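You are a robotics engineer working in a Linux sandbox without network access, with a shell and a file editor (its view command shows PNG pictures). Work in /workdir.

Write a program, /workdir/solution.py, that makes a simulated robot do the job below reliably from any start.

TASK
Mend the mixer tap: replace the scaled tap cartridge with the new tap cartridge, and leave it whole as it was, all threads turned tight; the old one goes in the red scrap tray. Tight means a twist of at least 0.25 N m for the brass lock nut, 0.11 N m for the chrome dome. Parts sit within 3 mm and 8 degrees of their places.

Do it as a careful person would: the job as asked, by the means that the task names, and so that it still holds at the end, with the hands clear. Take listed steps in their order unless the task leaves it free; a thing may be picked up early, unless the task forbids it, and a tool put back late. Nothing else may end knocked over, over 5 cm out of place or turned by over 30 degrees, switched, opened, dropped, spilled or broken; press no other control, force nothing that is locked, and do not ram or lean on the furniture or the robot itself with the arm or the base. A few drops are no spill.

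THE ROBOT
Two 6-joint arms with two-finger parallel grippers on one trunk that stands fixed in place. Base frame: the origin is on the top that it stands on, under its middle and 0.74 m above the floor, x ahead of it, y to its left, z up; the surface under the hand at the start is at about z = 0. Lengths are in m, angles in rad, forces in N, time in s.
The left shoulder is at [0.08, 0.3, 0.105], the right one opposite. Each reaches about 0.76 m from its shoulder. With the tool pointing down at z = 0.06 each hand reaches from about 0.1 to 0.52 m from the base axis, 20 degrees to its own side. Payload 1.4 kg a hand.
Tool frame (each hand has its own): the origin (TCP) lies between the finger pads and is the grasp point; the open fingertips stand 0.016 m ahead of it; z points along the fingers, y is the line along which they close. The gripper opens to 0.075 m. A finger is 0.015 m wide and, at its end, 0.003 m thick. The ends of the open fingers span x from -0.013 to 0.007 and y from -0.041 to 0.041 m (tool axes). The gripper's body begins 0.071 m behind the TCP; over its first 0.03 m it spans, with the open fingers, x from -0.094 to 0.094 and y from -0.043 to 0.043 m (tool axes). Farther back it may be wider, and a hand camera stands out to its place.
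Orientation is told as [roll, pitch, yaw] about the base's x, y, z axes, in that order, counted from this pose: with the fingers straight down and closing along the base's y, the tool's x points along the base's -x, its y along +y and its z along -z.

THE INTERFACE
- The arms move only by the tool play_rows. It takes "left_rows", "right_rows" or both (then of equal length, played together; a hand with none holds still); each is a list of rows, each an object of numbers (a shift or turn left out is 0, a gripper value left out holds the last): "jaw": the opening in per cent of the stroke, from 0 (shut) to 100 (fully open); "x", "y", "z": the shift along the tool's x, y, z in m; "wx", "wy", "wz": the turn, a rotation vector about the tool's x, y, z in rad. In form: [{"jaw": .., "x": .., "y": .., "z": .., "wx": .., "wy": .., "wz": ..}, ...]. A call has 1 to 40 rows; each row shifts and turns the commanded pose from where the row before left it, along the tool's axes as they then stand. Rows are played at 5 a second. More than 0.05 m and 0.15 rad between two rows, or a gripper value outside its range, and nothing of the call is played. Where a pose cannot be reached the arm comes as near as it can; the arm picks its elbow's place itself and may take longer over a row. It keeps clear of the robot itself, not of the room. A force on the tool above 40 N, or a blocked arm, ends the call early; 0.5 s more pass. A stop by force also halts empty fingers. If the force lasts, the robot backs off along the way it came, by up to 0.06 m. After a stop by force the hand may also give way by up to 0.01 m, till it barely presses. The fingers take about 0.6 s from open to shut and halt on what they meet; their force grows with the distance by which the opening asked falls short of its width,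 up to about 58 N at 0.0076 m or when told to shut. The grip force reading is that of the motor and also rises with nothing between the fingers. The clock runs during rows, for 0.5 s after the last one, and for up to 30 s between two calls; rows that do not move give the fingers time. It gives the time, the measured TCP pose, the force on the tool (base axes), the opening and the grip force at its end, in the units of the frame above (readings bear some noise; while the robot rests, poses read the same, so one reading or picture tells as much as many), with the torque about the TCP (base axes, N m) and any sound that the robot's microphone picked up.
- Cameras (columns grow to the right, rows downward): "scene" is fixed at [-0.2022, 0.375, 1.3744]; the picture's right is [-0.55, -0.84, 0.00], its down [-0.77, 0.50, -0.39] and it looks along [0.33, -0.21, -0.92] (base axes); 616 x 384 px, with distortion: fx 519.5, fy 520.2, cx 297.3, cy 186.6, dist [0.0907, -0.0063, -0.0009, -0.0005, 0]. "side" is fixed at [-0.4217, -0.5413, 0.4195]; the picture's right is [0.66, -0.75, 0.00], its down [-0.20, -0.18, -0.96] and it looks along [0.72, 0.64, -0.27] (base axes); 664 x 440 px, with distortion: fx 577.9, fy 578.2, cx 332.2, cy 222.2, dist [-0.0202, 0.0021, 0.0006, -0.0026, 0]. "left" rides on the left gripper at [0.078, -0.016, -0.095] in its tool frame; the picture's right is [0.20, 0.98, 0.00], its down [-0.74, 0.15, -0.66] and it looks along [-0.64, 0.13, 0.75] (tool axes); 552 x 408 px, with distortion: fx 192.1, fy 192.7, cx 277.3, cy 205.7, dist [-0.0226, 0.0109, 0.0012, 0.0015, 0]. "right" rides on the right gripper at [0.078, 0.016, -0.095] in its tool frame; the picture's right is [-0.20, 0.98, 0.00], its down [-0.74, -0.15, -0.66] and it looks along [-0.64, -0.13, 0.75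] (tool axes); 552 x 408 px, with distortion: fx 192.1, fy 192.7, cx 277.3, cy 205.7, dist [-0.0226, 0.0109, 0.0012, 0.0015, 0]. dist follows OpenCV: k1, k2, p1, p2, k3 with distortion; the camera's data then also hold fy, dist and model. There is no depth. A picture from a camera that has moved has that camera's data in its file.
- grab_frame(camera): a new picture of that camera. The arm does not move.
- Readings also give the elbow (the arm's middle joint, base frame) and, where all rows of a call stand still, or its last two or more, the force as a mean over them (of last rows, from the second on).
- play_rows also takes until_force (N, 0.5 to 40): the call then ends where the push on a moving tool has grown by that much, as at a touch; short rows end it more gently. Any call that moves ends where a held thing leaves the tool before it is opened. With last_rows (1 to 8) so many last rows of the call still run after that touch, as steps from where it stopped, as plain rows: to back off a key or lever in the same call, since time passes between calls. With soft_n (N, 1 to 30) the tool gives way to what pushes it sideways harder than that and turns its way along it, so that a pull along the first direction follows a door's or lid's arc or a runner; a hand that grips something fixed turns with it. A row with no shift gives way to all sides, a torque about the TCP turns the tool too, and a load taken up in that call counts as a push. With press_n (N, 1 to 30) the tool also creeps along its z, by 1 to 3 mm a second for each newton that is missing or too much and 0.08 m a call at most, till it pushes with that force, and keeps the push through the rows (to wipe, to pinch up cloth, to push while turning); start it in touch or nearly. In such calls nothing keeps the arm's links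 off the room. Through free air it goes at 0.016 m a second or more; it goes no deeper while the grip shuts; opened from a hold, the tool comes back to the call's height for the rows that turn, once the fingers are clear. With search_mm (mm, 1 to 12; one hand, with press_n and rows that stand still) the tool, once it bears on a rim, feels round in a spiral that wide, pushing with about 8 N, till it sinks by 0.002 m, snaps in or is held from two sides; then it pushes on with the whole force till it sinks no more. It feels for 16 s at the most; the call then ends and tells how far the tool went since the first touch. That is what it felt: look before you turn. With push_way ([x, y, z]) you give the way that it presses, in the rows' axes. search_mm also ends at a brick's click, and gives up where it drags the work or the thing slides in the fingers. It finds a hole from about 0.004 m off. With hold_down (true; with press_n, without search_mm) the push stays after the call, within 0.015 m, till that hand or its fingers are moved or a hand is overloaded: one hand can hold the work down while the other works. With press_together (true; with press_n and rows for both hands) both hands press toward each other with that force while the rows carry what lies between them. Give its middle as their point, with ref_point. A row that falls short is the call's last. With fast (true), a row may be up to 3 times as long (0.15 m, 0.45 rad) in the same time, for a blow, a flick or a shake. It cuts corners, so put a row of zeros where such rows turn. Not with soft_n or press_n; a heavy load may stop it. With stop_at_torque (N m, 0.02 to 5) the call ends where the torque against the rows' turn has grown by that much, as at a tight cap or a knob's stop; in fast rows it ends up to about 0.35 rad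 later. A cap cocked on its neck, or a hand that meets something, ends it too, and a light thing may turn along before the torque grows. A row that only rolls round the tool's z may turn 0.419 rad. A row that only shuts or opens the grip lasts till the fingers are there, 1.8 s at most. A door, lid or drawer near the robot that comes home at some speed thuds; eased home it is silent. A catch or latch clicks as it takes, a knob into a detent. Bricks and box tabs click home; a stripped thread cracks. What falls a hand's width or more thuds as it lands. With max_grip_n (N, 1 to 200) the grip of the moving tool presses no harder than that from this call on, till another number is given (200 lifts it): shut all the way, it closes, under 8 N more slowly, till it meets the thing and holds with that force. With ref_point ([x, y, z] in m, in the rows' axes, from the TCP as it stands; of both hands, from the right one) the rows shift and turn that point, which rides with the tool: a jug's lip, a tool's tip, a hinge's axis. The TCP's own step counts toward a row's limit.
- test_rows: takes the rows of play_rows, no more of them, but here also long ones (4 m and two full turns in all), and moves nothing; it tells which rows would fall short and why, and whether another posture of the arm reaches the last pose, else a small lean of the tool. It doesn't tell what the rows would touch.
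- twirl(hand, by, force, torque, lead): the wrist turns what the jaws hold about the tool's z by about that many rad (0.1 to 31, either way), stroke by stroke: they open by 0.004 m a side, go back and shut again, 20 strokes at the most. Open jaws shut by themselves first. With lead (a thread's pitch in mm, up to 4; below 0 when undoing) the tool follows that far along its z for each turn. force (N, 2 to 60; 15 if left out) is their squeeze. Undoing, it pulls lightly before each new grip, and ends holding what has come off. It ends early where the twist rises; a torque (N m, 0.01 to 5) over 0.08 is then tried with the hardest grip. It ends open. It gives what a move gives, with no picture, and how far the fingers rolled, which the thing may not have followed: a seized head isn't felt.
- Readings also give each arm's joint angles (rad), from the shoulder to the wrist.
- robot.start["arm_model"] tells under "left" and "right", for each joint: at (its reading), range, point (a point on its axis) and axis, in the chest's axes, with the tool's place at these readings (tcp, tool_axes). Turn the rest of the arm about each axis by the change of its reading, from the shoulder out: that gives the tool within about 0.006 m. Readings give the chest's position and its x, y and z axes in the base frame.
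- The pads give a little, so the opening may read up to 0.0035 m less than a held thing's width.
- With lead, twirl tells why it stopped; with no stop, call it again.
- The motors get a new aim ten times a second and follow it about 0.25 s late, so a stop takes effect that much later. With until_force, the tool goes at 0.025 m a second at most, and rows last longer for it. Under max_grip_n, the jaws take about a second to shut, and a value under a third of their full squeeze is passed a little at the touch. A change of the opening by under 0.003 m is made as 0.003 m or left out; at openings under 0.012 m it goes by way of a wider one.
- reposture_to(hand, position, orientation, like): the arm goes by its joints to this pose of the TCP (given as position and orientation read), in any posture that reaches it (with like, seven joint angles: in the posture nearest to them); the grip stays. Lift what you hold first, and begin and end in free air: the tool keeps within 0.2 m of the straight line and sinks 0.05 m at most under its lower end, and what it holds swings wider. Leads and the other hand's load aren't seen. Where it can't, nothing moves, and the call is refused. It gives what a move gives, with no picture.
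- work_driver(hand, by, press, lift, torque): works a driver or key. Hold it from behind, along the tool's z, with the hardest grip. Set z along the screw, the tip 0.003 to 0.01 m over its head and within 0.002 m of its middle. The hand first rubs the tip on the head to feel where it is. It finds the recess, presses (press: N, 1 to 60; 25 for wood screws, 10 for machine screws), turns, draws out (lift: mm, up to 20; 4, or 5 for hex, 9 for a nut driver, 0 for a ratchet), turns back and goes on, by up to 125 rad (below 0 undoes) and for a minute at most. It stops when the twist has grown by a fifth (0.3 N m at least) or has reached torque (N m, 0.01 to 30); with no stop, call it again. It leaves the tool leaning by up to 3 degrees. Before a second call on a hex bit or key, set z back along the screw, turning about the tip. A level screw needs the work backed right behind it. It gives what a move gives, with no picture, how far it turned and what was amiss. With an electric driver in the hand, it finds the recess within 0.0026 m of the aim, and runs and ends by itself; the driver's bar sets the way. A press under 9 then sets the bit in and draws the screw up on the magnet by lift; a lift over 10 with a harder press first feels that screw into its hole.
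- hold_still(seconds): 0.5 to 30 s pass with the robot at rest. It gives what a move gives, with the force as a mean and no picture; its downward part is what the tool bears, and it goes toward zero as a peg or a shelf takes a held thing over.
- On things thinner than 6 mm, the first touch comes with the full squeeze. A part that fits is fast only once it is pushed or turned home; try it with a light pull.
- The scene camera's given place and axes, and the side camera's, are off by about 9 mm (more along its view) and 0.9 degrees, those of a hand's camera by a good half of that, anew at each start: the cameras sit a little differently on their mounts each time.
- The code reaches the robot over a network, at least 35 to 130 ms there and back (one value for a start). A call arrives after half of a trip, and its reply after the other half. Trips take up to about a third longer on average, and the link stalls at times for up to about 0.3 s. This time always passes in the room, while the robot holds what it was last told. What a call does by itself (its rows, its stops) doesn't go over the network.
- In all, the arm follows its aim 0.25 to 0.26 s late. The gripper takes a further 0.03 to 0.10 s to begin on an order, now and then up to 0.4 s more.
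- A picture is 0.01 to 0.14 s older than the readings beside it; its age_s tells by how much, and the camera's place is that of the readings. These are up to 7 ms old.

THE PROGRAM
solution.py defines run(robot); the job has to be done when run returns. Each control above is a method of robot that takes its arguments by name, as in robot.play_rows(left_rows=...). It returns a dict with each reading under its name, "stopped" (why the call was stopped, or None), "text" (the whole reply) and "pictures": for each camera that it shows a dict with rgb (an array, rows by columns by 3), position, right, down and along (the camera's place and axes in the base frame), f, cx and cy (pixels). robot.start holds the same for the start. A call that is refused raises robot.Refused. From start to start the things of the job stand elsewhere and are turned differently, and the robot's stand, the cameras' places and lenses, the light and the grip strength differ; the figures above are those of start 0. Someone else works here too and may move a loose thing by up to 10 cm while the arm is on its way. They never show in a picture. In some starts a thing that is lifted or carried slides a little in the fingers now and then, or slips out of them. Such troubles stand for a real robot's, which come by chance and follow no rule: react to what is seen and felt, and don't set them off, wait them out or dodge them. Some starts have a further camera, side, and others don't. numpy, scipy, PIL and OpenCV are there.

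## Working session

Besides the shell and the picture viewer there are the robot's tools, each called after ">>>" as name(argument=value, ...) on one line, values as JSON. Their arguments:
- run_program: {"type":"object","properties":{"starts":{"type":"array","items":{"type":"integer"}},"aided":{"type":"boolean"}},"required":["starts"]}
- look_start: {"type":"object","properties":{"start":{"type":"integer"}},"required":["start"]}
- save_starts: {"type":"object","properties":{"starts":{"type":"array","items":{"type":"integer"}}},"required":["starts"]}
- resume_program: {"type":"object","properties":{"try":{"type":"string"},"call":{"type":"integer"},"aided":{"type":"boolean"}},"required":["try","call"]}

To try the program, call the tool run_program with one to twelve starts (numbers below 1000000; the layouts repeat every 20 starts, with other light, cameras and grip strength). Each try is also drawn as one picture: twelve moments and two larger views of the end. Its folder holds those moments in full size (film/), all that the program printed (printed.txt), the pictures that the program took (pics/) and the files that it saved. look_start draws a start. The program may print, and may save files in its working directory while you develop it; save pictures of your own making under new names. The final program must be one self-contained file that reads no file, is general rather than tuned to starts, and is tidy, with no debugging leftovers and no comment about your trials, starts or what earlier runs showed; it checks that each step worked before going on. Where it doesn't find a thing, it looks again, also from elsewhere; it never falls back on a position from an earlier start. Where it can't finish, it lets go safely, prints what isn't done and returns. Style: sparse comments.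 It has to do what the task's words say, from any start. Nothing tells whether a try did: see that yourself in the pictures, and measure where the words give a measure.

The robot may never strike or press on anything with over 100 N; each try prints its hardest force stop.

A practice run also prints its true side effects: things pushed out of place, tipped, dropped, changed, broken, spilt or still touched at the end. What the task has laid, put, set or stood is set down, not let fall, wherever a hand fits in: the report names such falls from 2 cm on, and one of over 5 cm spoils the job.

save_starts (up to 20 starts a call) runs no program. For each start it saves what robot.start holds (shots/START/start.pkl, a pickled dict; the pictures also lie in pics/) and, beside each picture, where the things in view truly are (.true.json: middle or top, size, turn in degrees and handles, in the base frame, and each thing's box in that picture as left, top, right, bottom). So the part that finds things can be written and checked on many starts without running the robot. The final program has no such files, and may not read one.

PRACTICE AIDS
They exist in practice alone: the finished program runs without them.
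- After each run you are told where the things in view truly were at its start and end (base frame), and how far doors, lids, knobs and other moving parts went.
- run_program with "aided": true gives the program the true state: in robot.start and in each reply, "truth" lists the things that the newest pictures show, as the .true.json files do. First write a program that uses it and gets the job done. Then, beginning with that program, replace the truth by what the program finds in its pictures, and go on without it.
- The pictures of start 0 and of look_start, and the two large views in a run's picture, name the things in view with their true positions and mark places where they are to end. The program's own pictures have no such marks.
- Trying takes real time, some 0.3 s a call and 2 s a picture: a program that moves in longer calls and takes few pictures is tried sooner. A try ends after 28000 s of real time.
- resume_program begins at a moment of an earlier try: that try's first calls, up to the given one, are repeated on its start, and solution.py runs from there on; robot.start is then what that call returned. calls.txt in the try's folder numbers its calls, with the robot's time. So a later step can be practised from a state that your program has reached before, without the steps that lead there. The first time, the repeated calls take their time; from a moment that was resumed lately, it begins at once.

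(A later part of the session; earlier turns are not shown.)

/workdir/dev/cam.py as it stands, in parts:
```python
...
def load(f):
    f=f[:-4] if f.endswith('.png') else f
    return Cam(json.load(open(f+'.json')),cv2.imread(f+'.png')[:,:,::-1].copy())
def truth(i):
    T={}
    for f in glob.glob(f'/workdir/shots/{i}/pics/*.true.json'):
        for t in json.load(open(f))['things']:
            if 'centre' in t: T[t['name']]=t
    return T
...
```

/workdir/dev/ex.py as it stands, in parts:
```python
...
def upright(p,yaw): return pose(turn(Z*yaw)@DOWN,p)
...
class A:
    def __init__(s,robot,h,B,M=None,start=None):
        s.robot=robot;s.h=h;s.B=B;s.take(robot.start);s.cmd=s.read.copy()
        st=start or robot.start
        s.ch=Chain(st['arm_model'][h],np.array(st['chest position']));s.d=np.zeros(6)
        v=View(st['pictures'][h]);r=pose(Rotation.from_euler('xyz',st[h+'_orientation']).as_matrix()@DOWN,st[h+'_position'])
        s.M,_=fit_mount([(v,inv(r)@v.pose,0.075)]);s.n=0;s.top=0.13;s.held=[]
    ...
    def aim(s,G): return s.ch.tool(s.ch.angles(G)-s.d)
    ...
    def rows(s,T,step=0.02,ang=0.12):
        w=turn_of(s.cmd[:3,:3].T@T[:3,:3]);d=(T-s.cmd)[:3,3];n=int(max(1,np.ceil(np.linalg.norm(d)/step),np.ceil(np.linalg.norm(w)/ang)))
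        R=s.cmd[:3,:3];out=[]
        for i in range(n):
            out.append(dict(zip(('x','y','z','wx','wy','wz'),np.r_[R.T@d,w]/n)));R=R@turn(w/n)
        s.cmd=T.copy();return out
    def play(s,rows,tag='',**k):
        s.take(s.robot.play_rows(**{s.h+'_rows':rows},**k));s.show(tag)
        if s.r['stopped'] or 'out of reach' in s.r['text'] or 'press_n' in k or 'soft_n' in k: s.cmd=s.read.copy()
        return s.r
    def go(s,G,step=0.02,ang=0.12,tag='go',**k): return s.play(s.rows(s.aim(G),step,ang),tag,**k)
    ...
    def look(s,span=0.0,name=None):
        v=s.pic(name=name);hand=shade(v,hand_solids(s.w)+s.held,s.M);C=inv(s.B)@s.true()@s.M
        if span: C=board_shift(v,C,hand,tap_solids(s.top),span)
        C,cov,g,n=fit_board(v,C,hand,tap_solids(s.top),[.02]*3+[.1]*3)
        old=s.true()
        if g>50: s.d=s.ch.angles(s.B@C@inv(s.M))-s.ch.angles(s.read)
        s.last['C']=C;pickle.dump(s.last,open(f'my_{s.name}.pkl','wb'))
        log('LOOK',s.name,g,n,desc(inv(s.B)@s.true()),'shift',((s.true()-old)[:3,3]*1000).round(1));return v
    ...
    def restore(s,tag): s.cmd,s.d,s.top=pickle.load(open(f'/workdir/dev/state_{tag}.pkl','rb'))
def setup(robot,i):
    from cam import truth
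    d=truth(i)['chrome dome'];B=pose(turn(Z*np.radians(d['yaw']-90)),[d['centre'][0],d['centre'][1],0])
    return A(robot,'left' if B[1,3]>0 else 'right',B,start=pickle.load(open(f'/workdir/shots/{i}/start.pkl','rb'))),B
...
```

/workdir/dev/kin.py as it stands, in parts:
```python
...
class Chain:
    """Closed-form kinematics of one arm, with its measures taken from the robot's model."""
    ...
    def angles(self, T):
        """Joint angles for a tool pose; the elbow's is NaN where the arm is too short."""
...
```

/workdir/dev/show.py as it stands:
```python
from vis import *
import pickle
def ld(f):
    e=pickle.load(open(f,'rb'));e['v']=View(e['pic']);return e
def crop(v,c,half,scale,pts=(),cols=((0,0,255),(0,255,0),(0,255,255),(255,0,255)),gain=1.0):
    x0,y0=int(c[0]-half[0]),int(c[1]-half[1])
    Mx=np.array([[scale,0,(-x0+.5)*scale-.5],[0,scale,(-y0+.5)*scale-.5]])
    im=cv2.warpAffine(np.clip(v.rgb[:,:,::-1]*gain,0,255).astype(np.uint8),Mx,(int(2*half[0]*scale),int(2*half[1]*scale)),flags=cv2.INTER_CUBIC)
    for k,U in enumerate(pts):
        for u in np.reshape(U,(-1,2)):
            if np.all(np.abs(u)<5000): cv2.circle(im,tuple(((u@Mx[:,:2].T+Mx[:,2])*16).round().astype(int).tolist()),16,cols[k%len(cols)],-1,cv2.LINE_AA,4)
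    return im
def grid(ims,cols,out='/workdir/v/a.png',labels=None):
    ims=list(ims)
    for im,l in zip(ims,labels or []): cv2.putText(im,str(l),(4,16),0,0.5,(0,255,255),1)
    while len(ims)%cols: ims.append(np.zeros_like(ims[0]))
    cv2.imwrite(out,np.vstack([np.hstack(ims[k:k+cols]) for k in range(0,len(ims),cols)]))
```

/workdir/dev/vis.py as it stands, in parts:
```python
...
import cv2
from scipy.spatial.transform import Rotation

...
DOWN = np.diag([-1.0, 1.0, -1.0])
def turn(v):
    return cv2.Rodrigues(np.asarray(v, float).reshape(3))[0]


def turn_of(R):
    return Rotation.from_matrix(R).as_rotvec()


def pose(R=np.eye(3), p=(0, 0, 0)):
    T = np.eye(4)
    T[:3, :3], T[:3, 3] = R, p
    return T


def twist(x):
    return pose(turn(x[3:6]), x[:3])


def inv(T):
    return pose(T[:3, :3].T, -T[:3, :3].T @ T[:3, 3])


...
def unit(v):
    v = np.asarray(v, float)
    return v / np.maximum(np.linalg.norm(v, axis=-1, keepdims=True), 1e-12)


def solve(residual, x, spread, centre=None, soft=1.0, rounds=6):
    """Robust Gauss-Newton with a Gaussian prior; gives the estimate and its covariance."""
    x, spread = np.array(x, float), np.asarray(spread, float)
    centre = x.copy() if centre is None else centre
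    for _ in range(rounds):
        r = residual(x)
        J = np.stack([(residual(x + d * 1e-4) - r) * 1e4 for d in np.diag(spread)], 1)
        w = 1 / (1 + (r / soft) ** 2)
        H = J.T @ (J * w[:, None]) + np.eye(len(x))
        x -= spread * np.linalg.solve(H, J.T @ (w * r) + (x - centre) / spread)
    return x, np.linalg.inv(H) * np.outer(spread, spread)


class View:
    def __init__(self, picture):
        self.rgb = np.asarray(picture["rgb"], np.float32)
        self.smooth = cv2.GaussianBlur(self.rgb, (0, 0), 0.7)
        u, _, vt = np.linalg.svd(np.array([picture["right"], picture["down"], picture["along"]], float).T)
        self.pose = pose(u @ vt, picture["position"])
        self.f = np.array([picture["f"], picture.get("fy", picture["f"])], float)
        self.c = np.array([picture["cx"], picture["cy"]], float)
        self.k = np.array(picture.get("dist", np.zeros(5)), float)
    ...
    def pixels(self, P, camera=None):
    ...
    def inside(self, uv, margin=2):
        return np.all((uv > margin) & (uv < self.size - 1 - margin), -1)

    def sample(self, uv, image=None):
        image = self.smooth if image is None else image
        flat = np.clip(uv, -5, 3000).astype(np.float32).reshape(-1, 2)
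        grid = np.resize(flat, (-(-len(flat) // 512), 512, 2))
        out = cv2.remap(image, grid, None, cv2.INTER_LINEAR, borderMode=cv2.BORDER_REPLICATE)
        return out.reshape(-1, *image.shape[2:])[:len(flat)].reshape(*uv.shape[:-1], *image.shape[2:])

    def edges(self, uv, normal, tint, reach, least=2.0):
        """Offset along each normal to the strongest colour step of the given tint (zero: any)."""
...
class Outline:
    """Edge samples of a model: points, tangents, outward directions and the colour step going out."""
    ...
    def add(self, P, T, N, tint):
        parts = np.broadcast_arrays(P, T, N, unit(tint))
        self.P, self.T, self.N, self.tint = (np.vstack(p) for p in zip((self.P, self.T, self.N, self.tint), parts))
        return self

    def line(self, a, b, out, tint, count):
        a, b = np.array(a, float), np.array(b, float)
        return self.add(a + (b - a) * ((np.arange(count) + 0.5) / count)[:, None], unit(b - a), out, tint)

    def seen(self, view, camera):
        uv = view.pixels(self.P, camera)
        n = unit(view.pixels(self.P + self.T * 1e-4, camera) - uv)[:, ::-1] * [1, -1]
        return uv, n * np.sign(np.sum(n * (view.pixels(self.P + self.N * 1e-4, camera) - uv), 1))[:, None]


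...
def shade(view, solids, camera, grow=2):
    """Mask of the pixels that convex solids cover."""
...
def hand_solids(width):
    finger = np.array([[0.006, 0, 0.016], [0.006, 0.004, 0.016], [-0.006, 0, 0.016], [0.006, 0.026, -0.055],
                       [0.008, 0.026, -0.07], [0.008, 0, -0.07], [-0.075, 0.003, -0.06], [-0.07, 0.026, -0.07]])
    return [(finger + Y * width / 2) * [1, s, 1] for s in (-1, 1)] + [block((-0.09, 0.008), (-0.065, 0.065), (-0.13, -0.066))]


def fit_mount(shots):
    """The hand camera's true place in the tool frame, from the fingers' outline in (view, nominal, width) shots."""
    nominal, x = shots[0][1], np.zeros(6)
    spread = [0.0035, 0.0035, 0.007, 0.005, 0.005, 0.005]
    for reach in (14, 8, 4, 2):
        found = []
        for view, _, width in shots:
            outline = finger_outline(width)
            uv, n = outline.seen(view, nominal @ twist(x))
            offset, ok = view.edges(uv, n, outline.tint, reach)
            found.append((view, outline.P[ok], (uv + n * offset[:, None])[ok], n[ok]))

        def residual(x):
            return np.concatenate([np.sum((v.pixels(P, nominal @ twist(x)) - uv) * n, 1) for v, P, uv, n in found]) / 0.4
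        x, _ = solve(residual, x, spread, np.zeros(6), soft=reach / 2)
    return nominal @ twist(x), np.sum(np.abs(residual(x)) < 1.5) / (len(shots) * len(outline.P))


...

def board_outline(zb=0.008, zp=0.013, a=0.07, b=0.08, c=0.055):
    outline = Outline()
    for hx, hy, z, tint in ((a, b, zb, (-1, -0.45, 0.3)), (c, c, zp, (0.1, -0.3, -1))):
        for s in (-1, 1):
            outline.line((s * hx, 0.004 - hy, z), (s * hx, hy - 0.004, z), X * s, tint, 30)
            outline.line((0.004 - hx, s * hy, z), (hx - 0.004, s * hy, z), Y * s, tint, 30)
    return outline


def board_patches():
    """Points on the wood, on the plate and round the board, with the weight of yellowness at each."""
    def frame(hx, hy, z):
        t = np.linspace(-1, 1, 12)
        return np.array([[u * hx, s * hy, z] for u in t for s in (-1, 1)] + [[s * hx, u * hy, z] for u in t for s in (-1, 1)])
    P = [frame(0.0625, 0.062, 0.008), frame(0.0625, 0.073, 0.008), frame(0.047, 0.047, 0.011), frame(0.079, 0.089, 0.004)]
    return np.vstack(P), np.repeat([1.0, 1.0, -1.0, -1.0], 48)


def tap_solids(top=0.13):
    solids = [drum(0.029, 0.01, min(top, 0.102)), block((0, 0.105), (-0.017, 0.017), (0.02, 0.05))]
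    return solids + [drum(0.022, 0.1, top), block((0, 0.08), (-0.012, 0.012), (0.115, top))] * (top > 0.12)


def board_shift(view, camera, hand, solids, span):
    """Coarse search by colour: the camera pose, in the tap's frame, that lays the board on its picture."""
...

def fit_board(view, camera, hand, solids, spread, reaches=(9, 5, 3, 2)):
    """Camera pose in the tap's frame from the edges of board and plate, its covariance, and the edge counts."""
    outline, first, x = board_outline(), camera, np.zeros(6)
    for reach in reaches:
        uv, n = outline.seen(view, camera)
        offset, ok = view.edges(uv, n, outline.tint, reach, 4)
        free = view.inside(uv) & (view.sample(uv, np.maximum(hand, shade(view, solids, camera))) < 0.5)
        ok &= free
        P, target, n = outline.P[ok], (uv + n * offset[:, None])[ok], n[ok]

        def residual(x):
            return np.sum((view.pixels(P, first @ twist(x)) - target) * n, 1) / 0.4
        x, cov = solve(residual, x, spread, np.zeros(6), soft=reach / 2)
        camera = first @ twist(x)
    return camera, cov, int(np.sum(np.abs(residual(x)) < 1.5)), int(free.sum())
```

View /workdir/v/a.png

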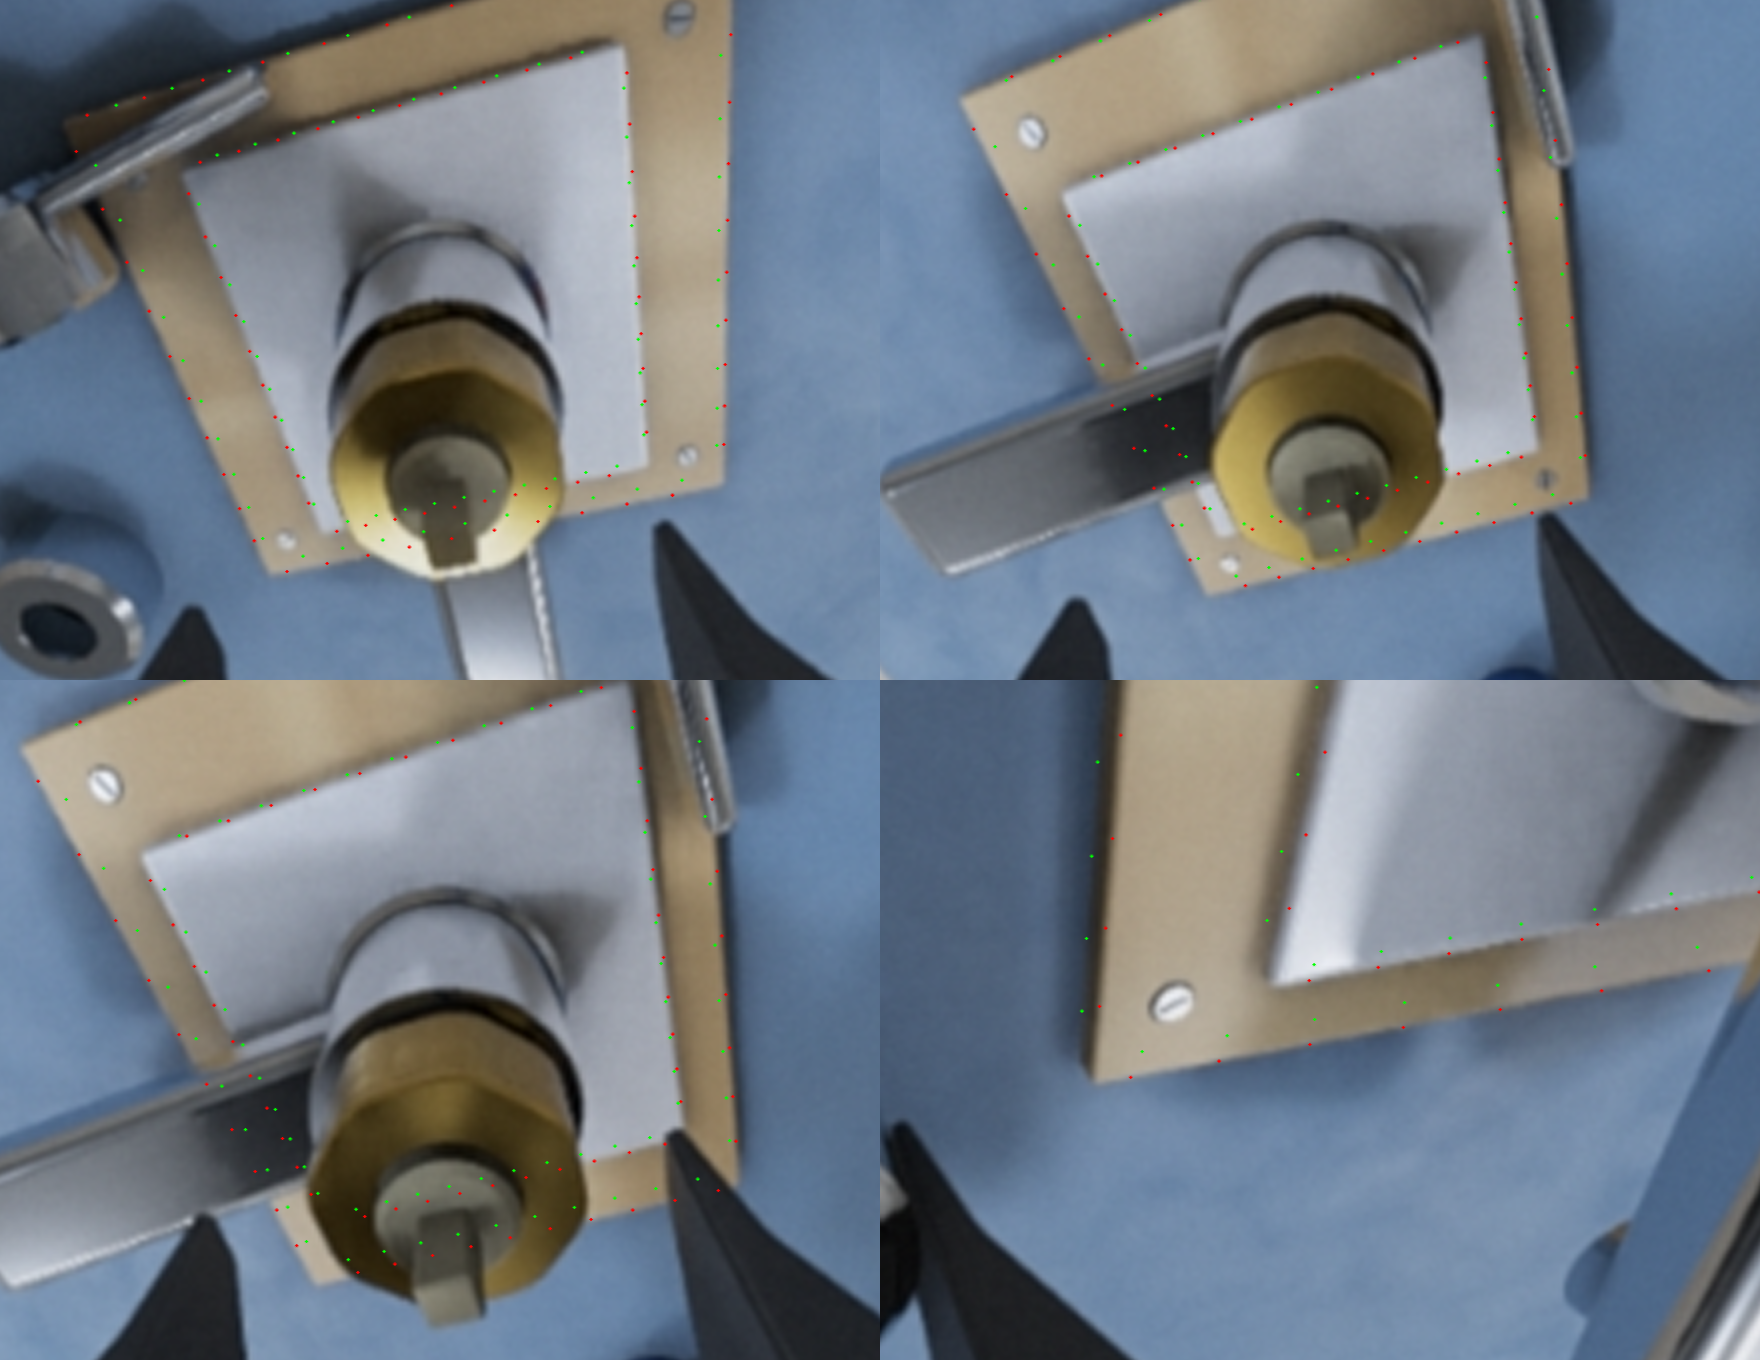

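```bash
cd /workdir
cat > solution.py <<'E'
import sys; sys.path.insert(0,'/workdir/dev')
from ex import *
def run(robot):
    a,B=setup(robot,4);a.restore('b')
    at=lambda z,yaw=0,x=0,y=0:B@upright([x,y,z],yaw)
    for z,ys in ((0.11,(1.9,2.3,1.9,1.5,1.1,0.7,0.3,-0.1,-0.5,-0.9,-0.5,-0.1,0.3,0.7)),(0.15,(0.7,1.1,1.5,2.0,2.4,1.6,0.8,0,-0.8,0))):
        for y in ys:
            a.play(a.rows(a.aim(at(z,y))),'go');a.look()
    for x,y,z,yaw in ((0.03,0,0.15,0),(0,0,0.15,0),(0,0.03,0.15,0),(0,0,0.15,0),(0.05,0.12,0.15,0),(0.05,0.12,0.09,0),(0.10,0.12,0.06,0),(0.10,0.12,0.15,0.8),(0.12,-0.08,0.15,0),(0.12,-0.10,0.09,-0.5),(0.12,-0.10,0.15,0),(0,0,0.15,0.7)):
        a.go(at(z,yaw,x,y));a.look()
E
```

```text
(no output)
```

>>> resume_program(try="runs/010_start4", call=120)

```text
start 4: the program ran to its end; ended at 198 s after 72 calls; force stops 0; side effects: none; picture: runs/011_start4/film.png
truly, at the start (base frame, m): new tap cartridge middle [0.193, 0.011, 0.032], turned -155.0 degrees; chrome dome middle [0.228, -0.162, 0.085], turned 91.0 degrees; tap lever middle [0.256, -0.161, 0.117], turned 91.0 degrees; red scrap tray top [0.246, 0.133, 0.004], turned -109.0 degrees; red scrap tray middle [0.246, 0.133, 0.014], turned 71.0 degrees
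truly, at the end (base frame, m): new tap cartridge middle [0.193, 0.011, 0.032], turned -155.0 degrees; brass lock nut middle [0.228, -0.162, 0.084], turned 91.0 degrees; chrome dome middle [0.286, -0.308, 0.017], turned -6.0 degrees; tap lever middle [0.178, -0.235, 0.02], turned -80.0 degrees; scaled tap cartridge middle [0.229, -0.162, 0.088], turned 91.0 degrees; red scrap tray top [0.246, 0.133, 0.004], turned -109.0 degrees; red scrap tray middle [0.246, 0.133, 0.014], turned 71.0 degrees; leaflet middle [-0.142, -0.379, 0.133], turned 90.0 degrees
```

```bash
cd /workdir/dev; cat > cal.py <<'E'
from show import *
from kin import *
import glob
def gon(R,z,ph):
    o=Outline();a=ph+np.arange(13)*np.pi/6;P=np.stack([R*np.cos(a),R*np.sin(a),np.full(13,z)],1)
    for p,q in zip(P,P[1:]): o.line(p+(q-p)*.1,q+(p-q)*.1,unit((p+q)*[1,1,0]),(0,0,0),5)
    return o
E=[ld(f) for f in sorted(glob.glob('../runs/011_start4/my_*.pkl'))]
names='zb zbn bb zp c zpn cn bp R ph nb'.split()
y=np.array([0.007,0.007,0,0.012,0.055,0.012,0.055,0,0.024,0.0,0]);sp=np.array([.005,.005,.3,.005,.002,.005,.002,.3,.0003,.3,.2])
def pts(y,C):
    far=board_outline(y[0],y[3],c=y[4]);near=board_outline(y[1],y[5],c=y[6])
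    isn=np.sum((C[:3,3]-far.P)*far.N,1)>0
    return np.vstack([np.where(isn[:,None],near.P,far.P),gon(y[8],0.096,y[9]).P]),np.r_[np.full(120,y[2]),np.full(120,y[7]),np.full(60,y[10])],isn
best=[]
for ph in (0,np.pi/12):
    s=0
    for e in E[:20]:
        o=gon(0.024,0.098,ph);uv,n=o.seen(e['v'],e['C']);off,ok=e['v'].edges(uv,n,o.tint,2);s+=np.median(np.abs(np.diff(off[ok])))
    best.append(s)
print(best);y[9]=(0,np.pi/12)[np.argmin(best)];y0=y.copy()
for it,reach in enumerate((3,2,1.5,1.5)):
    for e in E:
        v=e['v'];C=e['C'];o=board_outline();g=gon(y[8],0.096,y[9]);o.add(g.P,g.T,g.N,g.tint);o.P=pts(y,C)[0]
        uv,n=o.seen(v,C);off,ok=v.edges(uv,n,o.tint,reach,4);hand=shade(v,hand_solids(e['w']),e['M'])
        ok&=v.sample(uv,hand)<.5;ok[:240]&=v.sample(uv[:240],shade(v,tap_solids(0.12),C))<.5
        e['o']=(uv+n*off[:,None],n,ok)
    for inner in range(3):
        A=np.diag(1/sp**2);b=(y-y0)/sp**2;K=[];rs=[]
        for e in E:
            v=e['v'];C=e['C'];tg,n,ok=e['o']
            def f(y,x):
                P,bias,_=pts(y,C);return (np.sum((v.pixels(P,C@twist(x))-tg)*n,1)+bias)[ok]/0.25
            r=f(y,np.zeros(6));W=1/(1+r*r);rs.append(r*.25);e['res']=r*.25
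            Jy=np.stack([(f(y+d,np.zeros(6))-r)/1e-6 for d in np.eye(len(y))*1e-6],1);Jx=np.stack([(f(y,d)-r)/1e-6 for d in np.eye(6)*1e-6],1)
            H=Jx.T@(Jx*W[:,None])+np.eye(6);G=Jx.T@(Jy*W[:,None]);g=Jx.T@(W*r);K.append((H,G,g))
            A+=Jy.T@(Jy*W[:,None])-G.T@np.linalg.solve(H,G);b+=Jy.T@(W*r)-G.T@np.linalg.solve(H,g)
        dy=-np.linalg.solve(A,b);y+=dy
        for e,(H,G,g) in zip(E,K): e['C']=e['C']@twist(-np.linalg.solve(H,g+G@dy))
    print({k:round(float(a),4) for k,a in zip(names,y)},np.median(np.abs(np.concatenate(rs))))
print(np.sqrt(np.diag(np.linalg.inv(A))).round(4))
s=pickle.load(open('../shots/4/start.pkl','rb'));ch=Chain(s['arm_model']['right'],np.array(s['chest position']))
out=[]
for e in E:
    q=ch.angles(e['read']);Tt=e['B']@e['C']@inv(e['M']);d=np.degrees(ch.angles(Tt)-q);out.append((e['read'],e['C'],e['M'],e['B']))
    print(q.round(2),d.round(2),'pitch',d[1:4].sum().round(2),'yaw',(d[0]-d[5]).round(2),((Tt-e['read'])[:3,3]*1000).round(1))
pickle.dump(out,open('cal.pkl','wb'))
E
python3 cal.py
```

```text
[np.float64(7.303661537309567), np.float64(7.46107222177723)]
{'zb': 0.0073, 'zbn': 0.0087, 'bb': 0.1331, 'zp': 0.0122, 'c': 0.0551, 'zpn': 0.0121, 'cn': 0.055, 'bp': -0.1711, 'R': 0.024, 'ph': -0.0054, 'nb': -0.192} 0.12461724856007772
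{'zb': 0.0072, 'zbn': 0.0087, 'bb': 0.1374, 'zp': 0.0122, 'c': 0.055, 'zpn': 0.0122, 'cn': 0.055, 'bp': -0.1809, 'R': 0.024, 'ph': -0.0044, 'nb': -0.1695} 0.12478539428803065
{'zb': 0.0072, 'zbn': 0.0086, 'bb': 0.153, 'zp': 0.0121, 'c': 0.055, 'zpn': 0.0122, 'cn': 0.055, 'bp': -0.1682, 'R': 0.024, 'ph': -0.0012, 'nb': -0.2751} 0.12181343659093614
{'zb': 0.0071, 'zbn': 0.0086, 'bb': 0.1765, 'zp': 0.0121, 'c': 0.055, 'zpn': 0.0123, 'cn': 0.055, 'bp': -0.1407, 'R': 0.0241, 'ph': 0.0026, 'nb': -0.3203} 0.12356524027078625
[0.0001 0.0003 0.0597 0.0001 0.     0.0002 0.     0.0594 0.0001 0.0027
 0.0824]
[ 0.86 -0.12  1.76  1.5   0.01 -0.97] [-0.53  1.47 -1.49  1.08 -0.09 -4.36] pitch 1.06 yaw 3.82 [6.2 1.  1.3]
[ 0.89 -0.21  1.84  1.5   0.01 -1.35] [-0.42  1.48 -1.33  1.   -0.04 -4.92] pitch 1.15 yaw 4.5 [5.2 2.6 0.9]
[ 0.88 -0.16  1.81  1.49  0.01 -0.97] [-0.27  1.13 -1.21  1.08 -0.   -4.37] pitch 1.0 yaw 4.11 [4.4 1.  1.6]
[ 0.82 -0.11  1.76  1.49  0.01 -0.64] [-0.15  1.1  -1.31  1.05 -0.31 -4.21] pitch 0.84 yaw 4.06 [ 5.3 -0.1  2.1]
[ 0.76 -0.04  1.7   1.5   0.01 -0.3 ] [-0.31  0.83 -1.04  0.73 -0.21 -4.31] pitch 0.52 yaw 3.99 [ 5.4 -1.7  1.4]
[ 0.7  -0.03  1.69  1.5   0.01  0.04] [ 0.22  0.89 -1.1   0.83 -0.37 -4.14] pitch 0.62 yaw 4.36 [ 3.4 -1.6  1.5]
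[ 0.63 -0.03  1.69  1.5   0.01  0.38] [ 0.48  0.97 -1.21  0.93 -0.55 -3.88] pitch 0.69 yaw 4.35 [ 1.9 -1.8  1.6]
[ 0.57 -0.07  1.73  1.49  0.01  0.72] [ 0.47  1.23 -1.31  1.05 -0.56 -3.93] pitch 0.96 yaw 4.41 [ 0.7 -2.1  1.1]
[ 0.51 -0.14  1.78  1.49  0.01  1.07] [ 0.68  1.08 -1.14  0.95 -0.74 -3.63] pitch 0.89 yaw 4.31 [-0.9 -1.7  0.8]
[ 0.48 -0.2   1.83  1.5   0.01  1.43] [ 0.26  1.11 -1.01  0.75 -0.41 -4.1 ] pitch 0.85 yaw 4.36 [-1.3 -1.5  0.2]
[ 0.5  -0.14  1.79  1.49  0.01  1.07] [ 0.34  1.03 -1.15  0.99 -0.75 -3.63] pitch 0.87 yaw 3.97 [-0.2 -2.8  1. ]
[ 0.55 -0.1   1.75  1.49  0.01  0.72] [ 0.16  1.04 -1.23  0.99 -0.75 -3.75] pitch 0.8 yaw 3.91 [ 1.7 -3.5  1.4]
[ 0.62 -0.07  1.72  1.49  0.01  0.38] [ 0.15  0.96 -1.17  0.86 -0.67 -3.81] pitch 0.65 yaw 3.96 [ 3.  -3.   1.5]
[ 0.69 -0.05  1.71  1.49  0.01  0.06] [-0.12  0.92 -1.12  0.83 -0.38 -4.31] pitch 0.63 yaw 4.18 [ 4.3 -2.8  1.5]
[ 0.69 -0.04  1.55  1.64  0.01  0.06] [-0.12  0.89 -1.19  0.82 -0.41 -4.03] pitch 0.52 yaw 3.91 [ 4.4 -2.5  1.9]
[ 0.76 -0.04  1.54  1.64  0.01 -0.28] [-0.22  1.18 -1.33  1.07 -0.32 -4.1 ] pitch 0.93 yaw 3.88 [ 5.  -1.8  1.6]
[ 0.81 -0.06  1.56  1.65  0.01 -0.62] [-0.26  1.44 -1.53  1.16 -0.24 -4.09] pitch 1.07 yaw 3.83 [ 5.7 -0.   1.5]
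[ 0.87 -0.14  1.63  1.65  0.01 -1.07] [-0.48  1.3  -1.39  1.1  -0.16 -4.32] pitch 1.01 yaw 3.84 [5.7 0.8 1.6]
[ 0.89 -0.22  1.69  1.65  0.01 -1.45] [-0.62  1.54 -1.37  1.15 -0.02 -4.62] pitch 1.32 yaw 4.0 [5.  1.8 0.8]
[ 0.85 -0.12  1.61  1.64  0.   -0.71] [ 0.03  1.29 -1.42  1.24 -0.27 -4.07] pitch 1.11 yaw 4.1 [4.5 0.5 2. ]
[ 0.7  -0.05  1.55  1.64  0.01 -0.05] [ 0.09  0.93 -1.22  1.04 -0.41 -3.87] pitch 0.75 yaw 3.95 [ 3.5 -2.1  2. ]
[ 0.58 -0.05  1.55  1.65  0.01  0.63] [ 0.72  1.38 -1.5   1.07 -0.74 -3.6 ] pitch 0.95 yaw 4.32 [ 1.3 -1.1  1.1]
[ 0.48 -0.18  1.66  1.65  0.01  1.33] [ 0.75  1.16 -1.26  1.13 -0.69 -3.54] pitch 1.03 yaw 4.29 [-2.1 -1.   1. ]
[ 0.55 -0.08  1.58  1.64  0.02  0.62] [ 0.31  1.05 -1.3   1.11 -0.67 -3.75] pitch 0.86 yaw 4.06 [ 1.1 -3.   1.7]
[0.52 0.   1.5  1.64 0.02 0.58] [ 0.59  1.25 -1.6   1.26 -0.62 -3.66] pitch 0.91 yaw 4.25 [ 1.  -1.5  1.8]
[ 0.57 -0.06  1.56  1.64  0.01  0.63] [ 0.41  1.04 -1.28  1.03 -0.61 -3.69] pitch 0.79 yaw 4.11 [ 1.1 -2.3  1.5]
[ 0.67 -0.02  1.52  1.64  0.01  0.73] [ 0.33  1.23 -1.43  1.12 -0.79 -3.67] pitch 0.92 yaw 4.0 [ 1.7 -2.6  1.1]
[ 0.58 -0.07  1.56  1.64  0.01  0.63] [ 0.65  1.36 -1.46  1.17 -0.72 -3.56] pitch 1.07 yaw 4.21 [ 0.9 -1.6  1.1]
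[0.77 0.35 1.07 1.7  0.01 0.83] [-0.71  1.41 -1.97  1.5  -0.04 -4.56] pitch 0.94 yaw 3.85 [ 4.4 -5.1  0.5]
[0.78 0.35 1.3  1.47 0.02 0.84] [-0.53  1.47 -2.    1.66 -0.15 -4.44] pitch 1.13 yaw 3.91 [ 3.9 -4.5  0.4]
[0.71 0.49 1.22 1.41 0.01 0.76] [-0.14  4.25 -5.98  5.1   0.01 -3.85] pitch 3.36 yaw 3.71 [ 3.4 -1.1 -0.2]
[ 0.78  0.53  0.79  1.75 -0.01  0.04] [-0.39  2.31 -3.91  2.81  0.05 -4.28] pitch 1.21 yaw 3.89 [ 5.5 -2.6  1.9]
[ 0.19  0.2   1.29  1.61 -0.01  0.23] [ 1.07 -0.45 -0.28  0.63 -0.93 -3.15] pitch -0.1 yaw 4.22 [-2.5 -0.2  3.5]
[ 0.05  0.2   1.5   1.42 -0.    0.6 ] [-0.33  0.2  -0.56  0.66  0.92 -4.71] pitch 0.31 yaw 4.38 [-1.9 -2.2  1.9]
[ 0.1   0.22  1.25  1.65 -0.    0.18] [ 0.68 -1.39  0.82 -0.32 -0.81 -3.13] pitch -0.89 yaw 3.8 [-3.  -1.7  3.2]
[ 0.68 -0.05  1.55  1.63  0.    0.05] [-0.07  0.89 -1.13  0.98 -0.42 -4.05] pitch 0.75 yaw 3.97 [ 3.6 -3.1  1.8]
```

```bash
cd /workdir/dev; python3 - <<'E'
s=open('vis.py').read()
a=s.index('def solve(');b=s.index('class View:')
s=s[:a]+'''def solve(residual, x, root, centre, soft=1.0, rounds=5):
    """Robust Gauss-Newton. The prior has its mean at centre and the covariance root @ root.T."""
    root = np.diag(root) if np.ndim(root) == 1 else root
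    u = np.linalg.solve(root, x - centre)
    for _ in range(rounds):
        x = centre + root @ u
        r = residual(x)
        J = np.stack([(residual(x + d * 1e-3) - r) * 1e3 for d in root.T], 1)
        w = 1 / (1 + (r / soft) ** 2)
        H = J.T @ (J * w[:, None]) + np.eye(len(u))
        u = u - np.linalg.solve(H, J.T @ (w * r) + u)
    return centre + root @ u, root @ np.linalg.solve(H, root.T)


'''+s[b:]
a=s.index('def board_outline(');b=s.index('def board_patches')
s=s[:a]+'''def board_outline():
    """Eight edges of 30 samples each: the wooden board's, then the white plate's."""
    outline = Outline()
    for hx, hy, z, tint in ((0.07, 0.08, 0.0072, (-1, -0.45, 0.3)), (0.055, 0.055, 0.0122, (0.1, -0.3, -1))):
        for s in (-1, 1):
            outline.line((s * hx, 0.004 - hy, z), (s * hx, hy - 0.004, z), X * s, tint, 30)
            outline.line((0.004 - hx, s * hy, z), (hx - 0.004, s * hy, z), Y * s, tint, 30)
    return outline


'''+s[b:]
a=s.index('def fit_board(')
s=s[:a]+'''def fit_board(view, camera_of, first, centre, cov, hidden, solids, reaches):
    """Fits a state x, with camera_of(x) in the tap's frame, to the board's edges. Gives x, its covariance,
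    how many edge samples agree and how many should be in sight."""
    outline, n_state = board_outline(), len(centre)
    facing = np.sum((camera_of(first)[:3, 3] - outline.P) * outline.N, 1)[::30] > 0
    root = block_diag(np.linalg.cholesky(cov), np.diag(np.where(facing, 0.3, 0.12)))
    lean = np.repeat([0.15, -0.15], 4) + 0.2 * facing * (np.arange(8) < 4)
    x = np.r_[first, lean]
    for reach in reaches:
        camera = camera_of(x[:n_state])
        uv, n = outline.seen(view, camera)
        offset, ok = view.edges(uv, n, outline.tint, reach, 4)
        free = view.inside(uv) & (view.sample(uv, np.maximum(hidden, shade(view, solids, camera))) < 0.5)
        ok &= free
        P, target, n, edge = outline.P[ok], (uv + n * offset[:, None])[ok], n[ok], np.flatnonzero(ok) // 30

        def residual(x):
            return (np.sum((view.pixels(P, camera_of(x[:n_state])) - target) * n, 1) - x[n_state:][edge] * -1) / 0.3
        x, posterior = solve(residual, x, root, np.r_[centre, lean], soft=reach * 0.7, rounds=3)
    return x[:n_state], posterior[:n_state, :n_state], int(np.sum(np.abs(residual(x)) < 2)), int(free.sum())
'''.replace("- x[n_state:][edge] * -1","+ x[n_state:][edge]")
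s=s.replace("from scipy.spatial","from scipy.linalg import block_diag\nfrom scipy.spatial")
s=s.replace("x, _ = solve(residual, x, spread, np.zeros(6), soft=reach / 2)","x, _ = solve(residual, x, np.array(spread), np.zeros(6), soft=reach / 2)")
open('vis.py','w').write(s)
E
cat > arm.py <<'E'
from kin import *

STROKE = 0.075
PLAY = np.radians([0.25, 0.3, 0.4, 0.4, 0.25, 0.25])


def upright(p, yaw):
    return pose(turn(Z * yaw) @ DOWN, p)


def yaw_of(T):
    return np.arctan2(-T[0, 1], T[1, 1])


def raised(T, dz):
    return pose(T[:3, :3], T[:3, 3] + Z * dz)


def read_pose(reply, side):
    return pose(Rotation.from_euler("xyz", reply[side + "_orientation"]).as_matrix() @ DOWN, reply[side + "_position"])


class Arm:
    """One arm, addressed in the tap's frame. Every look at the board refines what its readings are off by:
    the state holds joint offsets, joint play, the tap's place in the base frame and a turn of the camera."""

    def __init__(self, robot, start, side, tap):
        self.robot, self.side = robot, side
        self.chain = Chain(start["arm_model"][side], np.array(start["chest position"]))
        self.take(start)
        self.command = self.read.copy()
        self.state = np.r_[np.zeros(12), tap[:2, 3], np.arctan2(tap[1, 0], tap[0, 0]), np.zeros(3)]
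        self.cov = np.diag(np.r_[np.radians([0.5, 0.7, 1, 2, 2, 3]), PLAY, 0.015, 0.015, 0.04, [0.004] * 3] ** 2)
        self.looked_at = self.angles
        view = View(start["pictures"][side])
        self.finger_shots = [(view, inv(self.read) @ view.pose, self.width)]
        self.mount, _ = fit_mount(self.finger_shots)
        self.load = []

    def take(self, reply):
        self.reply, self.read = reply, read_pose(reply, self.side)
        self.angles = self.chain.angles(self.read)
        self.width = reply[self.side + "_grip_width"]
        self.force, self.moment = (np.array(reply[f"{self.side}_{name}"]) for name in ("force", "moment"))

    def base(self, state=None):
        x = self.state if state is None else state
        return inv(pose(turn(Z * x[14]), (x[12], x[13], 0)))

    def tool(self, state=None):
        x = self.state if state is None else state
        return self.base(x) @ self.chain.tool(self.angles + x[:6] + x[6:12])

    def camera(self, state=None):
        x = self.state if state is None else state
        return self.tool(x) @ pose(turn(x[15:18])) @ self.mount

    def angles_for(self, goal):
        return self.chain.angles(inv(self.base()) @ goal) - self.state[:6] - self.state[6:12]

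    def reading_for(self, goal):
        return self.chain.tool(self.angles_for(goal))

    def look(self, solids, span=0.0):
        """A hand picture that carries the camera's true pose, and a mask of what hand and load hide."""
        view = View(self.robot.grab_frame(camera=self.side)["pictures"][self.side])
        view.hidden = shade(view, hand_solids(self.width) + self.load, self.mount)
        kept = np.ones(18)
        kept[6:12] = 0.8 * np.exp(-np.linalg.norm(self.angles - self.looked_at))
        centre, cov = self.state * kept, self.cov * np.outer(kept, kept)
        cov[6:12, 6:12] += np.diag(PLAY ** 2 * (1 - kept[6:12] ** 2))
        first, reaches = centre, (6, 3, 2)
        if span:
            coarse = inv(board_shift(view, self.camera(centre), view.hidden, solids, span))

            def apart(x):
                T = coarse @ self.camera(x) @ pose(p=Z * 0.2)
                return np.r_[(T[:3, 3] - Z * 0.2) / 0.002, turn_of(T[:3, :3]) / 0.04]
            first, reaches = solve(apart, centre, np.linalg.cholesky(cov), centre, soft=30)[0], (9, 5, 3, 2)
        state, posterior, agree, expected = fit_board(view, self.camera, first, centre, cov, view.hidden, solids, reaches)
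        view.board = agree if agree >= max(30, 0.55 * expected) else 0
        self.state, self.cov = (state, posterior) if view.board else (centre, cov)
        self.looked_at, view.pose = self.angles, self.camera()
        return view

    def rows_to(self, T, step=0.02, angle=0.14):
        R, shift = self.command[:3, :3], (T - self.command)[:3, 3]
        w = turn_of(R.T @ T[:3, :3])
        n = int(max(1, np.ceil(np.linalg.norm(shift) / step), np.ceil(np.linalg.norm(w) / angle)))
        self.command = T.copy()
        return [dict(zip(("x", "y", "z", "wx", "wy", "wz"), map(float, np.r_[(R @ turn(w * i / n)).T @ shift, w] / n)))
                for i in range(n)]

    def play(self, rows, **options):
        """Plays the rows; False where they ended early or fell short."""
        for i in range(0, len(rows), 40):
            self.take(self.robot.play_rows(**{self.side + "_rows": rows[i:i + 40]}, **options))
            short = self.reply["stopped"] or "out of reach" in self.reply["text"]
            if short or "press_n" in options:
                self.command = self.read.copy()
            if short:
                return False
        return True

    def follow(self, goals, step=0.02, **options):
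        return self.play([row for goal in goals for row in self.rows_to(self.reading_for(goal), step)], **options)

    def shift(self, by, step=0.02, **options):
        return self.play(self.rows_to(pose(self.command[:3, :3], self.command[:3, 3] + self.base()[:3, :3].T @ by), step),
                         **options)

    def rows_towards(self, goal, step=0.02):
        """Rows that add what the reading lacks to the command, which makes up for friction and sag."""
        T, C = self.reading_for(goal), self.command
        return self.rows_to(pose(T[:3, :3] @ self.read[:3, :3].T @ C[:3, :3], (C + T - self.read)[:3, 3]), step)

    def settle(self, goal, within=0.0005, tries=5):
        for _ in range(tries):
            off = inv(goal) @ self.tool()
            if np.linalg.norm(off[:3, 3] * [1, 1, 0.4]) < within and np.linalg.norm(turn_of(off[:3, :3])) < 12 * within:
                return True
            if not self.play(self.rows_towards(goal)):
                break
        return False

    def open(self, width=STROKE):
        self.play([{"jaw": float(min(100, 100 * width / STROKE))}], max_grip_n=200)
        self.load = []

    def grip(self, force):
        self.play([{"jaw": 0}, {}], max_grip_n=force)
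E
cat > dbg.py <<'E'
"""dev-only logging hooks"""
import pickle,os,numpy as np,cv2,time
S={'n':0,'calls':0,'truth':{},'pic':None}
def log(*a):
    with open('log.txt','a') as f: print(*[np.round(x,4).tolist() if isinstance(x,(np.ndarray,float)) else x for x in a],file=f)
def desc(T): return f"p{(T[:3,3]*1000).round(1).tolist()} tilt{np.degrees(T[:2,2]).round(1).tolist()} yaw{np.degrees(np.arctan2(-T[0,1],T[1,1])):.1f}"
class Spy:
    def __init__(s,robot): s._r=robot;s.start=robot.start;s.Refused=robot.Refused
    def __getattr__(s,name):
        def f(**k):
            S['calls']+=1
            r=getattr(s._r,name)(**k)
            if name=='grab_frame':
                S['pic']=r['pictures'][k['camera']];S['truth']={t['name']:t for t in r.get('truth',[]) if 'centre' in t}
            return r
        return f
    def __getstate__(s): return {}
    def __setstate__(s,d): pass
def tell(*names):
    B=S['B'];Bi=np.linalg.inv(B)
    for k,t in S['truth'].items():
        if any(n in k for n in names): log('   TRUTH',k,((Bi[:3,:3]@t['centre']+Bi[:3,3])*1000).round(1),'yaw',int((t['yaw']-np.degrees(np.arctan2(B[1,0],B[0,0]))-90+180.5)%360-180),'tilt',t['tilt'],t['foot_top_z'])
def true_tap(i):
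    from cam import truth,Rz
    d=truth(i%20)['chrome dome'];B=np.eye(4);B[:3,:3]=Rz(np.radians(d['yaw']-90));B[:2,3]=d['centre'][:2];S['B']=B;return B
def hook(Arm):
    import inspect
    play,look=Arm.play,Arm.look
    def who(): return '/'.join([f.function for f in inspect.stack(0)[2:5]][::-1])
    def p(s,rows,**o):
        ok=play(s,rows,**o);r=s.reply
        extra=[l[:150] for l in r['text'].split('\n') if not l.startswith(('left_','right_','chest','clock')) and 'joints allow' not in l]
        log(S['calls'],s.side[0],who(),f"t{r['clock']}",desc(s.tool()),'lag',((s.command-s.read)[:3,3]*1000).round(1),'F',s.force,'M',s.moment,'w',s.width,r[s.side+'_grasp_force'],*extra);return ok
    def l(s,*a,**k):
        old=s.tool();v=look(s,*a,**k);n=f"{S['calls']:03d}"
        cv2.imwrite(f'my_{n}.png',v.rgb[:,:,::-1].astype(np.uint8))
        pickle.dump(dict(pic=S['pic'],C=v.pose,M=s.mount,T=s.tool(),w=s.width,truth=S['truth'],B=S.get('B'),read=s.read,hidden=v.hidden.astype(np.uint8),who=who()),open(f'my_{n}.pkl','wb'))
        log(S['calls'],s.side[0],who(),'LOOK',v.board,desc(s.tool()),'shift',((s.tool()-old)[:3,3]*1000).round(1));return v
    Arm.play,Arm.look=p,l
def save(tag,obj): pickle.dump((S['calls'],obj),open(f'/workdir/dev/state_{tag}.pkl','wb'));log('SAVED',tag,S['calls'])
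def restore(tag):
    S['calls'],obj=pickle.load(open(f'/workdir/dev/state_{tag}.pkl','rb'));return obj
E
cat > t.py <<'E'
from arm import *
from show import ld
import pickle,glob,time
from dbg import true_tap,desc
s=pickle.load(open('../shots/4/start.pkl','rb'));B=true_tap(4)
class R:
    def grab_frame(s,camera): return {'pictures':{camera:s.p}}
r=R();a=Arm(r,s,'right',pose(turn(Z*0.03),[0.015,-0.012,0])@B)
cal=pickle.load(open('cal.pkl','rb'))
for k,(f,(rd,C,M,_)) in enumerate(zip(sorted(glob.glob('../runs/011_start4/my_*.pkl')),cal)):
    e=ld(f);r.p=e['pic'];a.read=e['read'];a.angles=a.chain.angles(a.read);a.width=e['w']
    p=a.tool();t=time.time();v=a.look(tap_solids(0.12),0.04*(k==0));T=C@inv(M)
    if k<8 or k%3==0: print(v.board,'pred',((p-T)[:3,3]*1000).round(1),'est',((a.tool()-T)[:3,3]*1000).round(1),np.degrees((a.tool()-T)[:2,2]).round(2),round(time.time()-t,2))
print(np.degrees(a.state[:6]).round(2),a.state[12:15].round(4),np.degrees(a.state[15:]).round(2))
E
python3 t.py
```

```text
122 pred [-25.7   5.2  -1.3] est [-1.   0.4  0. ] [ 0.48 -0.21] 0.16
125 pred [-0.4 -0.2  0.2] est [-0.6  0.2 -0. ] [ 0.29 -0.11] 0.08
133 pred [ 0.6  0.7 -0.5] est [ 0.1  0.3 -0.1] [-0.02 -0.14] 0.08
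126 pred [-0.9  0.7 -0.4] est [ 0.   0.1 -0.1] [ 0.04 -0.08] 0.07
144 pred [-0.6  0.7  0.5] est [ 0.1  0.3 -0.1] [ 0.05 -0.22] 0.07
156 pred [ 1.  -0.8 -0.2] est [ 0.2 -0.4 -0.1] [0.03 0.04] 0.07
159 pred [ 0.2 -0.9 -0.2] est [ 0.2 -0.8 -0. ] [-0.15  0.26] 0.07
158 pred [-0.2 -0.5  0.3] est [-0.1 -0.7  0.1] [-0.04  0.24] 0.08
146 pred [-0.3 -0.   0.4] est [ 0. -0.  0.] [-0.08 -0.01] 0.08
155 pred [ 0.2 -0.9  0. ] est [ 0.3 -0.5 -0. ] [-0.2   0.15] 0.08
152 pred [ 0.5 -0.   0.3] est [-0.2 -0.5 -0.1] [0.15 0.15] 0.06
133 pred [-0.4  0.   0.6] est [-0.9  0.  -0. ] [0.4  0.01] 0.07
169 pred [-0.1 -2.2  0.5] est [ 0.  -1.3  0. ] [-0.04  0.38] 0.05
174 pred [-0.  -2.4 -0.2] est [-0.3 -1.1 -0. ] [0.03 0.3 ] 0.07
169 pred [ 0.4 -2.   0.4] est [-0.2 -1.3  0.1] [-0.04  0.4 ] 0.05
54 pred [ 0.1 -3.9  0.1] est [-2.1 -0.9  1.2] [1.72 1.45] 0.05
35 pred [ 0.1  1.8 -0.6] est [ 0.4  1.6 -0.2] [-0.36 -1.21] 0.06
[-0.01 -0.12 -0.1   1.08 -0.33 -4.41] [ 0.2237 -0.1657  0.0233] [-0.02 -0.04 -0.04]
```

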